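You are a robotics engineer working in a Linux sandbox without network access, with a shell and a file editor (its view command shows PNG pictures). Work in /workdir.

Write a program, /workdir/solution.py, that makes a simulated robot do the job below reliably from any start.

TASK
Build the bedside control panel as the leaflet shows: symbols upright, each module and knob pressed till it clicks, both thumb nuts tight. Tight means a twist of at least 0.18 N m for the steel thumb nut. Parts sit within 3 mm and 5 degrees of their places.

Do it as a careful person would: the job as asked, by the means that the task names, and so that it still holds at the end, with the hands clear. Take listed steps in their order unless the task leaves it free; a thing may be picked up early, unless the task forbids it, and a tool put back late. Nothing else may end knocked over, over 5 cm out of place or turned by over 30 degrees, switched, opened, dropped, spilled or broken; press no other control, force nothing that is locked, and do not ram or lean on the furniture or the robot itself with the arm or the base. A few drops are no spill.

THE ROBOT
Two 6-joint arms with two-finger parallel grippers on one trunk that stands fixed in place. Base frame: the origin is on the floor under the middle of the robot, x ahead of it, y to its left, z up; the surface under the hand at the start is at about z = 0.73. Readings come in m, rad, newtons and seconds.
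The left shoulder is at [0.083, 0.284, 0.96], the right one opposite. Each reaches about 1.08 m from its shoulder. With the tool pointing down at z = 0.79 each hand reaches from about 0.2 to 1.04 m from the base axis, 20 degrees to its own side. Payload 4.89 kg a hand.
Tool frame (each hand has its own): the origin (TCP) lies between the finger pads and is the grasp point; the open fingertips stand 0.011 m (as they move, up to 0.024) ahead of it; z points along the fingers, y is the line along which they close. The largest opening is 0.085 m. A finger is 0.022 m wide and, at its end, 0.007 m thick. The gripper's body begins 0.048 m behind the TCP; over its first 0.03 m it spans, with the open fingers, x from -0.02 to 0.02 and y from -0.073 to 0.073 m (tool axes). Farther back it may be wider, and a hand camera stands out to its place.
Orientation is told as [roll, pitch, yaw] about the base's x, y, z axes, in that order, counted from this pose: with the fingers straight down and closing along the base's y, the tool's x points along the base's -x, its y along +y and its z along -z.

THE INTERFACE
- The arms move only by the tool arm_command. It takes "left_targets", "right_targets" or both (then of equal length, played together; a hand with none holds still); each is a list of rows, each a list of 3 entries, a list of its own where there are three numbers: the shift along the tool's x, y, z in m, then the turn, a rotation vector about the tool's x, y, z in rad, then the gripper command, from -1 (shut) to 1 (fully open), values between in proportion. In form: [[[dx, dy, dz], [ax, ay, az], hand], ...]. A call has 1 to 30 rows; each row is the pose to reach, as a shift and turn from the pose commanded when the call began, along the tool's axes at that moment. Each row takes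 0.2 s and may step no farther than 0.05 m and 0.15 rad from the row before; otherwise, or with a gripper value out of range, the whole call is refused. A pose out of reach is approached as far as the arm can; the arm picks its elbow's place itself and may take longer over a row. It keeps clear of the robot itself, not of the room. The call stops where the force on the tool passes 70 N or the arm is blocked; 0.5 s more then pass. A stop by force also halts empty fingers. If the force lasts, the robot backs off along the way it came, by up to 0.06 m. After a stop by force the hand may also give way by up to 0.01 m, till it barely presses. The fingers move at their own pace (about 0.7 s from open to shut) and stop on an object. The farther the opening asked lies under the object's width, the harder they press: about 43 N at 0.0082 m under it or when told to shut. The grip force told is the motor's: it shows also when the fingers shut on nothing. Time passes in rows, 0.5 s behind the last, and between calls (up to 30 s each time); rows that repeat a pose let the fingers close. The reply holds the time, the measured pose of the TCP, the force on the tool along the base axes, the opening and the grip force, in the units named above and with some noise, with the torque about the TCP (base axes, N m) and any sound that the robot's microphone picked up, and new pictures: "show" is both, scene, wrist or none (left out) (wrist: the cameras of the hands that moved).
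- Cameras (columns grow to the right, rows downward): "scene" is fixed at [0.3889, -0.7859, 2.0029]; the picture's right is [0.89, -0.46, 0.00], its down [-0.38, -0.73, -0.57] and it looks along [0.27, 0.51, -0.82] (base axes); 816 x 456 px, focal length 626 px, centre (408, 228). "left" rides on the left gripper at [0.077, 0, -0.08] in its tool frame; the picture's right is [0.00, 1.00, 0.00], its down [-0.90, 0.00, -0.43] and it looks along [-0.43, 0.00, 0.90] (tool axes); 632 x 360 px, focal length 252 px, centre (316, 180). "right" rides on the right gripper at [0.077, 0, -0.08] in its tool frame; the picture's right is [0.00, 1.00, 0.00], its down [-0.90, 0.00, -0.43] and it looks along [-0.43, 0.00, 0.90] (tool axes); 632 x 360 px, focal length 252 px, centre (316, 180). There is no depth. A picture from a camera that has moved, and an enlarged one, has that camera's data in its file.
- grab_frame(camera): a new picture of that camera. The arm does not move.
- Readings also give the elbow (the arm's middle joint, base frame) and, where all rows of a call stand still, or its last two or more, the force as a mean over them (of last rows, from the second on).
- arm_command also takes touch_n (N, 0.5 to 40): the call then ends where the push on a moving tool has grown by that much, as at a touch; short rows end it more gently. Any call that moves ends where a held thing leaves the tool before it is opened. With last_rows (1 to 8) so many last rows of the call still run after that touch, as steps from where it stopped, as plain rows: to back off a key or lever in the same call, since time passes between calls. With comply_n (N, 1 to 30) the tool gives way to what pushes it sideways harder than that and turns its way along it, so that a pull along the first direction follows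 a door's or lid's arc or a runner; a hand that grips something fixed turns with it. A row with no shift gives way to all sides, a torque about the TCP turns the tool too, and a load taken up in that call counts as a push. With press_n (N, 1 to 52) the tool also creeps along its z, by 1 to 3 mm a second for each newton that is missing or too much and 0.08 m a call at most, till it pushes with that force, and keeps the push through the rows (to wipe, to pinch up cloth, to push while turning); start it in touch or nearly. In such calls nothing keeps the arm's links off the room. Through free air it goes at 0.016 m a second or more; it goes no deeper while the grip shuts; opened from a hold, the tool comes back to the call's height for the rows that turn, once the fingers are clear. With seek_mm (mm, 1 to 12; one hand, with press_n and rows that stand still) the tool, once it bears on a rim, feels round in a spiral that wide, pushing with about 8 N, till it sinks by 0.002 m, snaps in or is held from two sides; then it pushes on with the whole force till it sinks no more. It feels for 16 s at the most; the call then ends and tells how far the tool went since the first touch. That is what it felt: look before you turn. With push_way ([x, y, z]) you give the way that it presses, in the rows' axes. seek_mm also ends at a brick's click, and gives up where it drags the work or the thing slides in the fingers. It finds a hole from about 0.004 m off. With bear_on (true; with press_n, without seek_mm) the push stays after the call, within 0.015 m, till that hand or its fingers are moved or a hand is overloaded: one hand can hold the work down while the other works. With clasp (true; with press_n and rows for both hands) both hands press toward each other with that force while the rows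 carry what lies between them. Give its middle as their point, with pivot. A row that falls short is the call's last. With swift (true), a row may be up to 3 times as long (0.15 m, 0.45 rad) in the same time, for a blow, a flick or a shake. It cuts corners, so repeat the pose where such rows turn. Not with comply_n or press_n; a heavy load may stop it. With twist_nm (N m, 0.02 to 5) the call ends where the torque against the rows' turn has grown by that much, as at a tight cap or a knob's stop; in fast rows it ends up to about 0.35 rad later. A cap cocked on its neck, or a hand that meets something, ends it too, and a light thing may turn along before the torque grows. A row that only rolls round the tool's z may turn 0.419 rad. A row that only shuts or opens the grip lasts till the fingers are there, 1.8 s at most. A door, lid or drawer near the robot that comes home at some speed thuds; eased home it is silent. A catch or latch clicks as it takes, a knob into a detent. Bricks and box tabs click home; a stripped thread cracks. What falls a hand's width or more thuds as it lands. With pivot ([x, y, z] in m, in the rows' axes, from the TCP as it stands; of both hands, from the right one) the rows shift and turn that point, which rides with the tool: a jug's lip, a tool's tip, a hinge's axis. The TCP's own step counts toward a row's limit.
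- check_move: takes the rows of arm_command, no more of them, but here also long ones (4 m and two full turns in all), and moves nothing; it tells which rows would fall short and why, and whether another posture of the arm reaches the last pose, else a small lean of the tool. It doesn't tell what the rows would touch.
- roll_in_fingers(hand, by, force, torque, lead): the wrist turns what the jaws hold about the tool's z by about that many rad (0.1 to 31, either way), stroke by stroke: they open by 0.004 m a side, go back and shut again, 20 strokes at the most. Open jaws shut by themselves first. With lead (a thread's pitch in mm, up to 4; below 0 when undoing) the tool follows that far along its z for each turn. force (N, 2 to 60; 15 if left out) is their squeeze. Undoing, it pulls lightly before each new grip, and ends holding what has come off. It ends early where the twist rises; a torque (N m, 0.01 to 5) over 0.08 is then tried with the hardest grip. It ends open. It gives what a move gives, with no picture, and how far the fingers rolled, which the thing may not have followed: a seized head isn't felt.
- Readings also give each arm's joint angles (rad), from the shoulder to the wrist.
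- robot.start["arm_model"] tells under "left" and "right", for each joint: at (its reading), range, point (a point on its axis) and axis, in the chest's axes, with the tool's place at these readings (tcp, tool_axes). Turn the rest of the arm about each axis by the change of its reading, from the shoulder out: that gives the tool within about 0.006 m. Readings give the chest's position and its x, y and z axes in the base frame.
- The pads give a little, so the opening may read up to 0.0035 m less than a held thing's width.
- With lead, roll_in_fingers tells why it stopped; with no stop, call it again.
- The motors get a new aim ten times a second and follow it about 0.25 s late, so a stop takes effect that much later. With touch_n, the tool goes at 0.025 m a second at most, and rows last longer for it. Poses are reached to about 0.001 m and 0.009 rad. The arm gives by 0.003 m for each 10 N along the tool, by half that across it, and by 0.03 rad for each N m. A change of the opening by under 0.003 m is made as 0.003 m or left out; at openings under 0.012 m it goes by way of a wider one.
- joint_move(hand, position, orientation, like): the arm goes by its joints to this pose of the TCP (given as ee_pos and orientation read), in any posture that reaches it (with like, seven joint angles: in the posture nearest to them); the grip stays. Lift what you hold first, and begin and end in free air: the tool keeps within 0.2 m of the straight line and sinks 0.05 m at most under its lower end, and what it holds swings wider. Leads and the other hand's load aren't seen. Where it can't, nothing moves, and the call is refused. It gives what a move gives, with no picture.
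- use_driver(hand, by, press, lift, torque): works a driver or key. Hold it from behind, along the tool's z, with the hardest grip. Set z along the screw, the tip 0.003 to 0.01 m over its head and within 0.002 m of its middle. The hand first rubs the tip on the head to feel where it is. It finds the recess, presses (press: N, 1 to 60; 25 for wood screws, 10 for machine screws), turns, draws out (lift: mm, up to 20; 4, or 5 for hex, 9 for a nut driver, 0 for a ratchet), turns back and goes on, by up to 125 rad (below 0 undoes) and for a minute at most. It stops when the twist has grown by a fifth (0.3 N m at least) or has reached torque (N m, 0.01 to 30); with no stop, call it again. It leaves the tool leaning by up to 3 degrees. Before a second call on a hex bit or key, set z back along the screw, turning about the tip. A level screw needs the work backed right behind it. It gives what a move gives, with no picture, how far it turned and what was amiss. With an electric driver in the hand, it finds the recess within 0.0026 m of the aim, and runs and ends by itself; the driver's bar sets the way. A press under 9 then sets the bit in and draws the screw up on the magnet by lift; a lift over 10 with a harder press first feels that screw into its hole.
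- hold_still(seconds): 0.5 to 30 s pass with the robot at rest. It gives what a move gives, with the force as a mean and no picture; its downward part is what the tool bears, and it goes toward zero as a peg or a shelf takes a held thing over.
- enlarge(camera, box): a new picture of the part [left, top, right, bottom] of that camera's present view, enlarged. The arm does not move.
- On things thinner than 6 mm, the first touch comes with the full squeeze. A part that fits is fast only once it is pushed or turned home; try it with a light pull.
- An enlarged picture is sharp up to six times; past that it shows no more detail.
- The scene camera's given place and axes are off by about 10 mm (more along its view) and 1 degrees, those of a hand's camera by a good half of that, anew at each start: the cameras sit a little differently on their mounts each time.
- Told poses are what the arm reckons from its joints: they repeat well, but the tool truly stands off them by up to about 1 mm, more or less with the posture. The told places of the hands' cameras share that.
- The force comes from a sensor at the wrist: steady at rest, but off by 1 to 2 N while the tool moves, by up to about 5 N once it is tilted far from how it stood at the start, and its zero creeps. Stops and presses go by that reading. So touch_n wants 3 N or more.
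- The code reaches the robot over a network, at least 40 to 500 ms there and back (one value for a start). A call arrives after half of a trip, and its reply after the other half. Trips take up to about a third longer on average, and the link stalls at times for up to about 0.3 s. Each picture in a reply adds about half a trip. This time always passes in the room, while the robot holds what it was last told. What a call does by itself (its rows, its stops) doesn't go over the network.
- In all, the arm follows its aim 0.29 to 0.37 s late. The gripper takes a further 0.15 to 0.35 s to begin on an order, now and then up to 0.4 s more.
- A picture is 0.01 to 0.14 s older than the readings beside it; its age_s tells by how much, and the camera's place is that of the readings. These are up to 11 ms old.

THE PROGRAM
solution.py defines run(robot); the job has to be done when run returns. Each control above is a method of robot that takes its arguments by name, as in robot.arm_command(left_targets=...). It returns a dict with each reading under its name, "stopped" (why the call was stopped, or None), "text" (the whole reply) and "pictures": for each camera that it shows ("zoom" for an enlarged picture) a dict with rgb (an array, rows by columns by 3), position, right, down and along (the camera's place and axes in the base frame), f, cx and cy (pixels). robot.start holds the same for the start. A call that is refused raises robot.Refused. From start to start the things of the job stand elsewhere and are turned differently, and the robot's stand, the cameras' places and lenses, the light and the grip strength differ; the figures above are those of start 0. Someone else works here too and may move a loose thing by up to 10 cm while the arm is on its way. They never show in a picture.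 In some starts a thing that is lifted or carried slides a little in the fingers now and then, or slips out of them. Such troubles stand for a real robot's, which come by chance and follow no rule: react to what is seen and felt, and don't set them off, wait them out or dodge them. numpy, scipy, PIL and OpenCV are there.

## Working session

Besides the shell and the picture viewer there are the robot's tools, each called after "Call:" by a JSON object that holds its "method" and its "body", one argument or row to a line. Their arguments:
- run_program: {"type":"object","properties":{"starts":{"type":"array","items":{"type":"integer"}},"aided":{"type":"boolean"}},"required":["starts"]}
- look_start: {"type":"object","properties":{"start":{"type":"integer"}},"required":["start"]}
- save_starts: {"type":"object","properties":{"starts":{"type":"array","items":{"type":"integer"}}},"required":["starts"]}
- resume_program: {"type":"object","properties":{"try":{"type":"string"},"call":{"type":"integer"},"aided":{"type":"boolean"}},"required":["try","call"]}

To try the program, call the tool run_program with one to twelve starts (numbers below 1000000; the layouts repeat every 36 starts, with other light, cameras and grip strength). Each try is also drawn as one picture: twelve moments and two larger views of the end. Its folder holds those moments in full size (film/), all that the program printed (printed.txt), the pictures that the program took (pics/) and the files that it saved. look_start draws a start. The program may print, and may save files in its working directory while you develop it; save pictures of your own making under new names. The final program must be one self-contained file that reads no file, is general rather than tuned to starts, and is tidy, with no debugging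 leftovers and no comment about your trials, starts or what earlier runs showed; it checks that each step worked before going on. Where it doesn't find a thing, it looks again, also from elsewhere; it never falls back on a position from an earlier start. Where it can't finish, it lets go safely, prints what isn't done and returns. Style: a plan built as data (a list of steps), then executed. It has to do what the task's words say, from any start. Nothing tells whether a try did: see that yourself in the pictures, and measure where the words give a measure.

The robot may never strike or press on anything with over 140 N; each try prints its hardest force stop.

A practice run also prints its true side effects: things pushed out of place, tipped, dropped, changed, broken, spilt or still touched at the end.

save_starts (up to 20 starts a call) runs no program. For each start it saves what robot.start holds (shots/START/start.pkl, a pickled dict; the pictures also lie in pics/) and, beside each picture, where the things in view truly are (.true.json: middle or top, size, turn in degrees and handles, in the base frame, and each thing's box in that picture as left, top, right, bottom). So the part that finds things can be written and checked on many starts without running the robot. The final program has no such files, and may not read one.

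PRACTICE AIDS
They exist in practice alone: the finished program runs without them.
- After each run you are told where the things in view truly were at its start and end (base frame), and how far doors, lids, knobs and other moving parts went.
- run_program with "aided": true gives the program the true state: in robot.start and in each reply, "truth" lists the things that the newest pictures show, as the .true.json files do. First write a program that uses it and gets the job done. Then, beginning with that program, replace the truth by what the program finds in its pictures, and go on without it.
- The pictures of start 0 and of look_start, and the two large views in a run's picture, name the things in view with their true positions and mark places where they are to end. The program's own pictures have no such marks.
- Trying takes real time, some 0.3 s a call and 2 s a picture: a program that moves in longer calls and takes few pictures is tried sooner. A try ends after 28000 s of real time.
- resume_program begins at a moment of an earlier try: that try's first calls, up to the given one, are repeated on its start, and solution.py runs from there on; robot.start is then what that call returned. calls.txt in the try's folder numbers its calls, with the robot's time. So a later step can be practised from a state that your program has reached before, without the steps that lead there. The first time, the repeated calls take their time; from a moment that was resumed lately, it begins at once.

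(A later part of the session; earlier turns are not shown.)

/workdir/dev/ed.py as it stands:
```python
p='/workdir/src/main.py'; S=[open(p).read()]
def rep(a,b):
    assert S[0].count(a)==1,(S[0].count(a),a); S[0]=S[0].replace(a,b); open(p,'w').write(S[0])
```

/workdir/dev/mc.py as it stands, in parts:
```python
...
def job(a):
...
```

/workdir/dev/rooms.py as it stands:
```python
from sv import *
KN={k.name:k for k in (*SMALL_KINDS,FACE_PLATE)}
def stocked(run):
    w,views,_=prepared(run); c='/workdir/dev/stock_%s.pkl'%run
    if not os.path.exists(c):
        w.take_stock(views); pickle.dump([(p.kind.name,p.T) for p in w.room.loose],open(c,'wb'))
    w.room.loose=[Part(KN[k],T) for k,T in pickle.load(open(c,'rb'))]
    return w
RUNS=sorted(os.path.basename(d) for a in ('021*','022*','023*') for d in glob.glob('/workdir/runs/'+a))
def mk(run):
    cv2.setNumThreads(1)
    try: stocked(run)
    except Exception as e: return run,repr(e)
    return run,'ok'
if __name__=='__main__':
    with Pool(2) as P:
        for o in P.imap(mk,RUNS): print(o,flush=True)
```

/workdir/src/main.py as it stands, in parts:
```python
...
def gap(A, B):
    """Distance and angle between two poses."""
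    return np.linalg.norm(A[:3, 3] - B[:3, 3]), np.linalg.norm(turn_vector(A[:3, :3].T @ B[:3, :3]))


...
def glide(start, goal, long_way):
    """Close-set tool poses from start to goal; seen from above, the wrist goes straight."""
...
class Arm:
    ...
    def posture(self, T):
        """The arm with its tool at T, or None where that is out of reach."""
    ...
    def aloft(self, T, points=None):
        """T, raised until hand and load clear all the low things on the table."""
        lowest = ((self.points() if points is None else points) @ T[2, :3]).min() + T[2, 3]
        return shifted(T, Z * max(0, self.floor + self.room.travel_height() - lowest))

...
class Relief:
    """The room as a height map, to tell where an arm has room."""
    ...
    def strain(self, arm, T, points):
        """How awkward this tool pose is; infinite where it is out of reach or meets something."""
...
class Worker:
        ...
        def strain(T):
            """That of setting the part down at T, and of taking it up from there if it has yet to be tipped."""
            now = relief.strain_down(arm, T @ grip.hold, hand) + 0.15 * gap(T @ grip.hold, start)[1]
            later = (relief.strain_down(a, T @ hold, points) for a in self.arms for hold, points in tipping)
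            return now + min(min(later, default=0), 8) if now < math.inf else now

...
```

```bash
cd /workdir/dev; export OMP_NUM_THREADS=1 OPENBLAS_NUM_THREADS=1; timeout 570 python mc.py '[1,2,3]' 1 '021*[12]' '021*16' '021*35' '022*' '023*' '033*' > mc1.txt; grep -c shifts mc1.txt; grep -B1 '^   ' mc1.txt; grep 'shifts [0-9]*[4-9]' mc1.txt
```

```text
81
023_start122 seed 1 table [ 0.61 -0.07] shifts 000001111111100000 cpu 7
    privacy switch: no clear way for the right arm at table [ 0.087 -0.125] up [1. 0. 0.] yaw 55 moves ['privacy switch']
--
021_start35 seed 3 table [ 0.81 -0.06] shifts 010011111111200010 cpu 8
    socket module: no grip reaches a stray part at table [0.334 0.317] up [-0. -0.  1.] yaw 45 moves []
--
022_start115 seed 3 table [ 0.81 -0.06] shifts 010101111112100000 cpu 8
    reading lamp switch: stray grip used at table [0.171 0.495] up [1. 0. 0.] yaw 102 moves ['stray part']
```

```bash
cd /workdir/dev; export OMP_NUM_THREADS=1 OPENBLAS_NUM_THREADS=1; cat > t39.py <<'E'
from mc import *
_r=Relief.route
def r(self,arm,start,goal,points):
    o=_r(self,arm,start,goal,points)
    if not o:
        print('no route',sys._getframe(1).f_code.co_name,arm.side,start[:3,3].round(3),start[:3,2].round(2),arm.posture(start)[:2],'->',goal[:3,3].round(3),goal[:3,2].round(2),arm.posture(goal) and arm.posture(goal)[:2],self.strain(arm,start,points),self.strain(arm,goal,points))
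        for lw in (False,True):
            print(''.join('.' if self.strain(arm,arm.aloft(T,points),points)<math.inf else 'x' if arm.posture(arm.aloft(T,points)) else 'P' for T in glide(start,goal,lw)))
    return o
Relief.route=r
print(job(('023_start122',1,1)))
E
python t39.py; timeout 500 python mc.py '[4,5]' 2 '021*[12]' '021*16' '021*35' '022*' '023*' '033*' > mc2.txt; grep -c shifts mc2.txt; grep -B1 '^   ' mc2.txt; grep 'shifts [0-9]*[5-9]' mc2.txt
```

```text
no route travel right [0.6   0.25  0.837] [ 0. -0. -1.] (0.7597275025638879, 1.9584659686020565) -> [0.525 0.009 0.837] [-0. -0. -1.] (0.5328706440411457, -2.4940676441343053) inf 0.0
xxxxxxxxx........................PPPPPPPPPPPPP................
xxxxxxxxxxxxxxxxxxxxxxxxxxx......................................................................................................
023_start122 seed 1 table [ 0.61 -0.07] shifts 000001111111100000 cpu 9
    privacy switch: no clear way for the right arm at table [ 0.087 -0.125] up [1. 0. 0.] yaw 55 moves ['privacy switch']
54
033_start169 seed 4 table [ 0.71 -0.06] shifts 022100211111100002 cpu 19
    privacy switch: stray grip used at table [0.31  0.269] up [ 0.  0. -1.] yaw -173 moves ['stray part']
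--
021_start2 seed 5 table [ 0.76 -0.07] shifts 001012112012200002 cpu 9
    master switch: no clear way for the left arm at table [-0.026  0.259] up [0. 1. 0.] yaw -153 moves ['master switch']
--
033_start169 seed 5 table [ 0.71 -0.06] shifts 010000111012000200 cpu 11
    privacy switch: no clear way for the left arm at table [0.333 0.273] up [ 0. -1.  0.] yaw 83 moves []
    reading lamp switch: no grip reaches a stray part at table [0.335 0.452] up [1. 0. 0.] yaw 65 moves []
```

```bash
cd /workdir/dev; export OMP_NUM_THREADS=1 OPENBLAS_NUM_THREADS=1; python - <<'E'
from ed import rep
rep('''        Both ends have been checked before, so the poses right beside them may fall a little outside the limits."""
        def passable(T):
            at_end = any(distance < 0.02 and angle < 0.1 for distance, angle in (gap(T, start), gap(T, goal)))
            return at_end or self.strain(arm, T, points) < math.inf

        def leg(first, last):
            for long_way in (False, True):
                poses = [arm.aloft(T, points) for T in glide(first, last, long_way)]
                if all(map(passable, poses)):
                    return poses
            return None
''','''        Both ends have been checked before, so the poses right beside them may fall a little outside the limits.
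        A start that lies outside them is left by the shortest way."""
        def passable(T, leeway):
            at_end = any(distance < reach and angle < 5 * reach for (distance, angle), reach in ((gap(T, start), leeway), (gap(T, goal), 0.02)))
            return at_end or self.strain(arm, T, points) < math.inf

        def leg(first, last, leeway):
            for long_way in (False, True):
                poses = [arm.aloft(T, points) for T in glide(first, last, long_way)]
                if all(passable(T, leeway) for T in poses):
                    return poses
            return None
''')
rep('''        poses = leg(start, goal)
        for via in vias:
            if poses:
                break
            outward = leg(start, via)
            onward = outward and leg(via, goal)
            poses = onward and outward + onward
        return poses
''','''        for leeway in (0.02,) if self.strain(arm, start, points) < math.inf else (0.02, 0.05, 0.1, 0.15):
            for via in [None] + vias:
                outward = leg(start, goal if via is None else via, leeway)
                if outward and via is None:
                    return outward
                if outward and (onward := leg(via, goal, 0)):
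                    return outward + onward
        return None
''')
E
cat >> t39.py <<'E'
print(job(('021_start2',5,2)))
print(job(('033_start169',5,2)))
E
python t39.py | cut -c1-230 | head -40
```

```text
023_start122 seed 1 table [ 0.61 -0.07] shifts 000001111111100000 cpu 8
021_start2 seed 5 table [ 0.76 -0.07] shifts 001012112012200002 cpu 8
no route <genexpr> left [1.032 0.21  0.835] [ 0.6  -0.08 -0.79] (0.7583630020562857, -0.04695749506943555) -> [ 0.464 -0.075  0.835] [ 0.61 -0.   -0.79] (0.4528522111464195, 0.7351458451453116) 1.5 0.0
.xxxxxxxxx...........................................
...xxxxxxxxxxxxxxxxxxxxxxxxxxxx.x..xx...........................................................PPPPPPPPPPPPP.................................................................................
no route <genexpr> left [1.032 0.21  0.835] [ 0.6  -0.08 -0.79] (0.7583630020562857, -0.04695749506943555) -> [ 0.464 -0.1    0.835] [ 0.61 -0.   -0.79] (0.47521576075592836, 0.7647629543494718) 1.5 0.0
.xxxxxxxxxx...........................................
..xxxxxxxxxxxxxxxxxxxxxxxxxxxxxxxxxxxxxxxx......................................................PPPPPPPPPPPPPP................................................................................
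no route <genexpr> left [1.032 0.21  0.835] [ 0.6  -0.08 -0.79] (0.7583630020562857, -0.04695749506943555) -> [ 0.465 -0.071  0.835] [ 0.57 -0.21 -0.79] (0.4158815258578676, 0.3373525957626644) 1.5 0.0
.xxxxxxxxx...........................................
....xxxxxxxxxxxxxxxxxxxxxxxxxxxxxxxxxxxx...............................................PPPPPPPPPPP...........................................................................................
no route <genexpr> left [1.032 0.21  0.835] [ 0.6  -0.08 -0.79] (0.7583630020562857, -0.04695749506943555) -> [ 0.465 -0.096  0.835] [ 0.57 -0.21 -0.79] (0.4377359835450982, 0.3669286495522198) 1.5 0.0
.xxxxxxxxxx...........................................
....xxxxxxxxxxxxxxxxxxxxxxxxxxxxxxxxxxxx..............................................PPPPPPPPPPP............................................................................................
no route <genexpr> left [1.032 0.21  0.835] [ 0.6  -0.08 -0.79] (0.7583630020562857, -0.04695749506943555) -> [ 0.465 -0.079  0.835] [ 0.57  0.21 -0.79] (0.5003408470137237, 1.1716011052211233) 1.5 0.0
.xxxxxxxxxx...........................................
...xxxxxxxxxxxxxxxxxxxxxxxxxxxx......................................................................PPPPPPPPPPPPPP.......................................................................
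no route <genexpr> left [1.032 0.21  0.835] [ 0.6  -0.08 -0.79] (0.7583630020562857, -0.04695749506943555) -> [ 0.465 -0.104  0.835] [ 0.57  0.21 -0.79] (0.5231275384474431, 1.201740759138217) 1.5 0.0
.xxxxxxxxxx............................................
..xxxxxxxxxxxxxxxxxxxxxxxxxxxxxxxxxxxx.x.............................................................PPPPPPPPPPPPPPP......................................................................
no route <genexpr> left [1.032 0.21  0.835] [ 0.6  -0.08 -0.79] (0.7583630020562857, -0.04695749506943555) -> [ 0.467 -0.068  0.835] [ 0.47 -0.39 -0.79] (0.3932680110737047, -0.03504420934335267) 1.5 0.0
.xxxxxxxxx...........................................
....xxxxxxxxxxxxxxxxxxxxxxxxxxxxxxxxxxx...................................................PPPPPPPPPPP....................................................................................
no route <genexpr> left [1.032 0.21  0.835] [ 0.6  -0.08 -0.79] (0.7583630020562857, -0.04695749506943555) -> [ 0.467 -0.093  0.835] [ 0.47 -0.39 -0.79] (0.41429360408111005, -0.0029596955198967667) 1.5 0.0
.xxxxxxxxxx...........................................
....xxxxxxxxxxxxxxxxxxxxxxxxxxxxxxxxxxx..................................................PPPPPPPPPPPP....................................................................................
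no route <genexpr> left [1.034 0.21  0.836] [ 0.5  -0.06 -0.87] (0.7803841515987746, -0.049578798313462256) -> [ 0.466 -0.075  0.836] [ 0.5  -0.   -0.87] (0.4651508773070357, 0.7406848439393569) 1.8115245479632378 0.0
xxxxxxxxxx...........................................
..xxxxxxxxxxxxxxxxxxxxxxxxxxxx..xx.xxxx.........................................................PPPPPPPPPPPPP................................................................................
no route <genexpr> left [1.034 0.21  0.836] [ 0.5  -0.06 -0.87] (0.7803841515987746, -0.049578798313462256) -> [ 0.466 -0.1    0.836] [ 0.5  -0.   -0.87] (0.48712571223192697, 0.7705922053155813) 1.8115245479632378 0.0
xxxxxxxxxxx...........................................
..xxxxxxxxxxxxxxxxxxxxxxxxxxxxxxxxxxxxxxx.......................................................PPPPPPPPPPPPPP...............................................................................
no route <genexpr> left [1.034 0.21  0.836] [ 0.5  -0.06 -0.87] (0.7803841515987746, -0.049578798313462256) -> [ 0.467 -0.072  0.836] [ 0.47 -0.17 -0.87] (0.43416570254545683, 0.3459429261639391) 1.8115245479632378 0.0
.xxxxxxxxx...........................................
....xxxxxxxxxxxxxxxxxxxxxxxxxxxxxxxxxxxx..............................................PPPPPPPPPPP...........................................................................................
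no route <genexpr> left [1.034 0.21  0.836] [ 0.5  -0.06 -0.87] (0.7803841515987746, -0.049578798313462256) -> [ 0.467 -0.097  0.836] [ 0.47 -0.17 -0.87] (0.4556205584874074, 0.3766817768790844) 1.8115245479632378 0.0
xxxxxxxxxxx...........................................
....xxxxxxxxxxxxxxxxxxxxxxxxxxxxxxxxxxxx..............................................PPPPPPPPPPP...........................................................................................
no route <genexpr> left [1.034 0.21  0.836] [ 0.5  -0.06 -0.87] (0.7803841515987746, -0.049578798313462256) -> [ 0.467 -0.078  0.836] [ 0.47  0.17 -0.87] (0.5055970506132326, 1.1525043392158596) 1.8115245479632378 0.0
.xxxxxxxxxx...........................................
```

```bash
cd /workdir; ls; ls runs | tail -15; wc -l src/main.py; cat mk.sh; diff <(cat src/main.py) dev/main_v4.py | head -150
```

```text
__pycache__
dev
mk.sh
pics
runs
sheet.py
shots
solution.py
src
start0
tab.py
v
031_start112
032_start119
032_start121
032_start122
032_start125
033_start158
033_start162
033_start163
033_start164
033_start165
033_start167
033_start168
033_start169
033_start171
033_start172
1995 src/main.py
cd /workdir; (cat src/main.py; echo; echo "INJECT = ${1:-0}"; cat dev/hooks.py; [ -n "$2" ] && cat $2) > solution.py; python -c "import ast;ast.parse(open('solution.py').read());print('ok')"
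869c869
<         self.rest = pose(DOWN, (0.45, -0.37 * self.sign, 1.0))
---
>         self.rest = pose(DOWN, (0.45, -0.42 * self.sign, 1.0))
872d871
<         self.balked = []  # poses that it failed to reach in the present step
901,902d899
<         if joints[:, 0].min() < 0.16:  # the wrist would meet the trunk
<             return None
947d943
<                 self.balked.append(self.T)
953d948
<             self.balked.append(goal)
1050,1051d1044
<     # The wall and the bed's headboard beyond the table's left edge, as (middle, half size) in the table's frame.
<     WALLS = np.array([[[0, 0.845, 0], [0.9, 0.2, 2]], [[0.66, 0.775, 0], [0.5, 0.2, 2]]])
1057c1050
<             boxes += [carry(room.table, middle + CORNERS * half) for middle, half in self.WALLS]
---
>             boxes.append(carry(room.table, [0, 0.875, 0] + CORNERS * [0.9, 0.19, 2]))  # the wall at the table's left
1078d1070
<         failures = sum(distance < 0.1 and angle < 0.3 for distance, angle in (gap(T, other) for other in arm.balked))
1080c1072
<                 + 2 * max(0, abs(posture.roll) - 2.6) + 5 * failures)
---
>                 + 2 * max(0, abs(posture.roll) - 2.6))
1092,1095c1084,1086
<         Both ends have been checked before, so the poses right beside them may fall a little outside the limits.
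<         A start that lies outside them is left by the shortest way."""
<         def passable(T, leeway):
<             at_end = any(distance < reach and angle < 5 * reach for (distance, angle), reach in ((gap(T, start), leeway), (gap(T, goal), 0.02)))
---
>         Both ends have been checked before, so the poses right beside them may fall a little outside the limits."""
>         def passable(T):
>             at_end = any(distance < 0.02 and angle < 0.1 for distance, angle in (gap(T, start), gap(T, goal)))
1098c1089
<         def leg(first, last, leeway):
---
>         def leg(first, last):
1101c1092
<                 if all(passable(T, leeway) for T in poses):
---
>                 if all(map(passable, poses)):
1108,1115c1099,1106
<         for leeway in (0.02,) if self.strain(arm, start, points) < math.inf else (0.02, 0.05, 0.1, 0.15):
<             for via in [None] + vias:
<                 outward = leg(start, goal if via is None else via, leeway)
<                 if outward and via is None:
<                     return outward
<                 if outward and (onward := leg(via, goal, 0)):
<                     return outward + onward
<         return None
---
>         poses = leg(start, goal)
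>         for via in vias:
>             if poses:
>                 break
>             outward = leg(start, via)
>             onward = outward and leg(via, goal)
>             poses = onward and outward + onward
>         return poses
1602,1603c1593
<         if short > 3 * MM:
<             arm.balked.append(arm.T)
---
>         if arm.stopped and short > 3 * MM:
1822c1812
<             if min(twists[-2:]) > 2.2 * TIGHT or max(twists[-2:]) < max(twists) - 0.05:  # enough, or the fingers slip
---
>             if min(twists[-2:]) > 2.2 * TIGHT:
1966,1967d1955
<                 for arm in self.arms:
<                     arm.balked.clear()
```

```bash
cd /workdir; sh mk.sh; cp src/main.py dev/main_v5.py; cat dev/hooks.py | head -120
```

```text
ok


# ================= development hooks
import pickle, sys, time, traceback, resource, os
_log = open('log.txt', 'w', buffering=1)
_S = {'clock': 0, 'n': 0, 'depth': 0, 'img': 0, 'step': ''}
def _L(*a): print('[%d %.0f]' % (_S['n'], _S['clock']), *a, file=_log)
def _p(T): return '(%.4f %.4f %.4f)' % tuple(T[:3, 3])
def _names(sh): return next((k for k, v in globals().items() if v is sh and k.isupper()), 'PANEL')
def _draw(v, shape, T, screens=(), tag=''):
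    im = v.pixels.clip(0, 255).astype(np.uint8)
    e = Edges(v, shape, T, screens)
    if len(e.points):
        o, c = e.nearest(2)
        for u, oo, cc in zip(e.at, o, c):
            cv2.circle(im, tuple(int(x) for x in u * 16), 14, (0, 255, 0) if abs(oo) < 1.2 and cc > .5 else (255, 0, 255), -1, cv2.LINE_AA, 4)
    cv2.putText(im, tag, (4, 14), 0, .45, (255, 255, 0), 1)
    cv2.imwrite('f%04d_%d.jpg' % (_S['n'], _S['img']), im[..., ::-1], [1, 85]); _S['img'] += 1
_rng = np.random.default_rng(int(time.time() * 1000) % 100000)
if INJECT: Worker.ATTEMPTS = 7
class _Spy:
    def __init__(s, r): s._r = r; s.start = r.start; s.Refused = r.Refused
    def __getattr__(s, k):
        def f(**kw):
            if k == 'arm_command' and INJECT and 'w' in _S and len(kw) == 1:
                (key, rows), = kw.items(); arm = next(a for a in _S['w'].arms if a.side in key)
                if arm.load and arm.load.kind is not FACE_PLATE and len(rows) > 2 and _rng.random() < INJECT * (2 if arm.load.sort.round else 1):
                    j = int(_rng.integers(1, len(rows))); rows = (rows + rows[-1:] * 4)[:j + 3]
                    rows = [[a, b, g if i < j else 2 * (arm.load_width + .012) / .085 - 1] for i, (a, b, g) in enumerate(rows)]
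                    _L('INJECT', arm.load.kind.name, j, len(kw[key])); s._r.arm_command(**{key: rows}); _S['n'] += 1
                    kw = {key: [[[0, 0, 0], [0, 0, 0], -1]]}
            r = getattr(s._r, k)(**kw); _S['n'] += 1; _S['clock'] = r.get('clock', _S['clock'])
            if k == 'arm_command':
                h = 'left' if 'left_targets' in kw else 'right'; o = {a: b for a, b in kw.items() if 'targets' not in a and a != 'push_way'}
                extra = [l for l in r['text'].split('\n') if not l.startswith(('left_', 'right_', 'chest', 'clock', 'right joints', 'left joints', 'stops so far', 'heard', 'stopped')) and l.strip()]
                if o or r.get('stopped') or r.get('heard') or extra or len(kw[h + '_targets']) == 1 or not any(np.any(r_[:2]) for r_ in kw[h + '_targets']):
                    _L('   ', h[0], o, r[h + '_ee_pos'], 'F', r[h + '_ft_force'], 'Tz', r[h + '_torque'][2], 'w', r[h + '_width'], r.get('stopped') or '', r.get('heard') or '', extra or '')
            return r
        return f
_align = align
def align(shape, T, views, span, slack=0.0, axes=np.eye(3), screens=()):
    T2, s = _align(shape, T, views, span, slack, axes, screens)
    who = sys._getframe(1).f_code.co_name
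    if who not in ('best_reading', 'take_stock', '<listcomp>', 'pin_down', 'odd_guesses', 'find_plate', 'find_round_stray'):
        d = axes.T @ (T2[:3, 3] - T[:3, 3]) * 1000; w = axes.T @ turn_vector(T2[:3, :3] @ T[:3, :3].T) / DEG
        tag = '%s %s sup %.2f d %s w %s' % (who, _names(shape), s, d.round(1), w.round(1))
        _L('  ', tag, _p(T2))
        if views: _draw(views[0], shape, T2, screens, tag)
    return T2, s
_cal = calibrate
def calibrate(shape, T, views, far):
    T2, s = _cal(shape, T, views, far); _L('calibrate', len(views), _p(T2), '%.2f' % s, (views[0].mount * 1000).round(1), 'yaw %.2f' % math.degrees(math.atan2(T2[1, 0], T2[0, 0])))
    return T2, s
def _wrap(cls, name, post=None):
    f = getattr(cls, name)
    def g(self, *a, **k):
        r = f(self, *a, **k); post(self, r, *a, **k); return r
    setattr(cls, name, g)
def _desc(p): return '%s %s up%s sup %.2f %s' % (p.kind.name, _p(p.T), np.rint(p.T[2, :3]).astype(int), p.support, sorted(round(float(m), 1) for m in p.misfit.values())[:2])
_wrap(Worker, 'take_stock', lambda w, r, v, around=None: [_L('stock', len(w.room.loose), 'cpu %.0f' % time.process_time())] + [_L('     ', _desc(p)) for p in w.room.loose if around is None or np.linalg.norm(p.T[:2, 3] - around[:2]) < .2])
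_wrap(Worker, 'inspect', lambda w, r, arm, p: _L('   read', r, _desc(p)))
_wrap(Worker, 'pick', lambda w, r, p, c: r and _L('  picked', p.kind.name, r.arm.side, 'cost %.1f' % r.cost, 'hold z', r.hold[:3, 2].round(2), 'y', r.hold[:3, 1].round(1), 'up', r.up.round()))
_wrap(Worker, 'set_down', lambda w, r, arm, T: _L('  set down', _p(T)))
_pm = print_match
def print_match(kind, T, views):
    m = _pm(kind, T, views)
    if sys._getframe(1).f_code.co_name == 'sits': _L('   seat print', m)
    if sys._getframe(1).f_code.co_name == 'check_print' and (m or 0) > .4: _L('   hand print', kind.name[:6], round(m, 2))
    return m
_wrap(Worker, 'slide_base', lambda w, r, s: _L('  slid', s, _p(w.room.base)))
_fs = find_stray
def find_stray(views, grid, known, floor):
    b = _fs(views, grid, known, floor)
    _L('  stray', None if b is None else (len(b), b.mean(0).round(3), np.round(cv2.minAreaRect(b[:, :2].astype(np.float32))[1], 3), np.percentile(b[:, 2], (5, 80, 95)).round(3)), 'cpu %.0f' % time.process_time())
    ims = []
    for v in views[:4]:
        im = v.pixels.clip(0, 255).astype(np.uint8)
        if b is not None:
            for u in v.project(b[::3]).astype(int).clip(0, v.size - 1): im[u[1], u[0]] = (0, 255, 0)
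        ims.append(im[:300, 116:516])
    cv2.imwrite('s%04d.jpg' % _S['n'], np.hstack(ims)[..., ::-1], [1, 85])
    w = _S['w']; pickle.dump(dict(mount=views[0].mount, told=[v.told for v in views], known=known.astype(np.float16), low=grid.low, floor=floor, n=_S['n']), open('s%04d.pkl' % _S['n'], 'wb'))
    return b
_frs = find_round_stray
def find_round_stray(*a):
    b = _frs(*a); _L('  round stray', None if b is None else b.mean(0).round(4)); return b
_lower = Arm.lower
def _lo(self, T, touch):
    before = (T[:3, 3] - self.T[:3, 3]) * 1000
    r = _lower(self, T, touch); _L('    lower from', before.round(1), 'short %.1f' % (r * 1000), 'off', ((self.T[:2, 3] - T[:2, 3]) * 1000).round(1), '%.1f deg' % (gap(self.T, T)[1] / DEG)); return r
Arm.lower = _lo
_do = Worker.do
def _d(self, step):
    _L('STEP', step.action.__name__, step.kind and step.kind.name, 'cpu %.0f' % time.process_time(), 'mem', resource.getrusage(0).ru_maxrss // 1024)
    _S['w'] = self; _do(self, step)
Worker.do = _d
_ti = Trouble.__init__
def _t(self, what, near=None): _ti(self, what, near); _L('TROUBLE', what, None if near is None else _p(near), traceback.format_exc() if 'worked out' in what else '')
Trouble.__init__ = _t
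_run = run
def run(robot):
    try: _run(_Spy(robot))
    except Exception: _L(traceback.format_exc()); raise
    _L('END cpu %.0f' % time.process_time())
```

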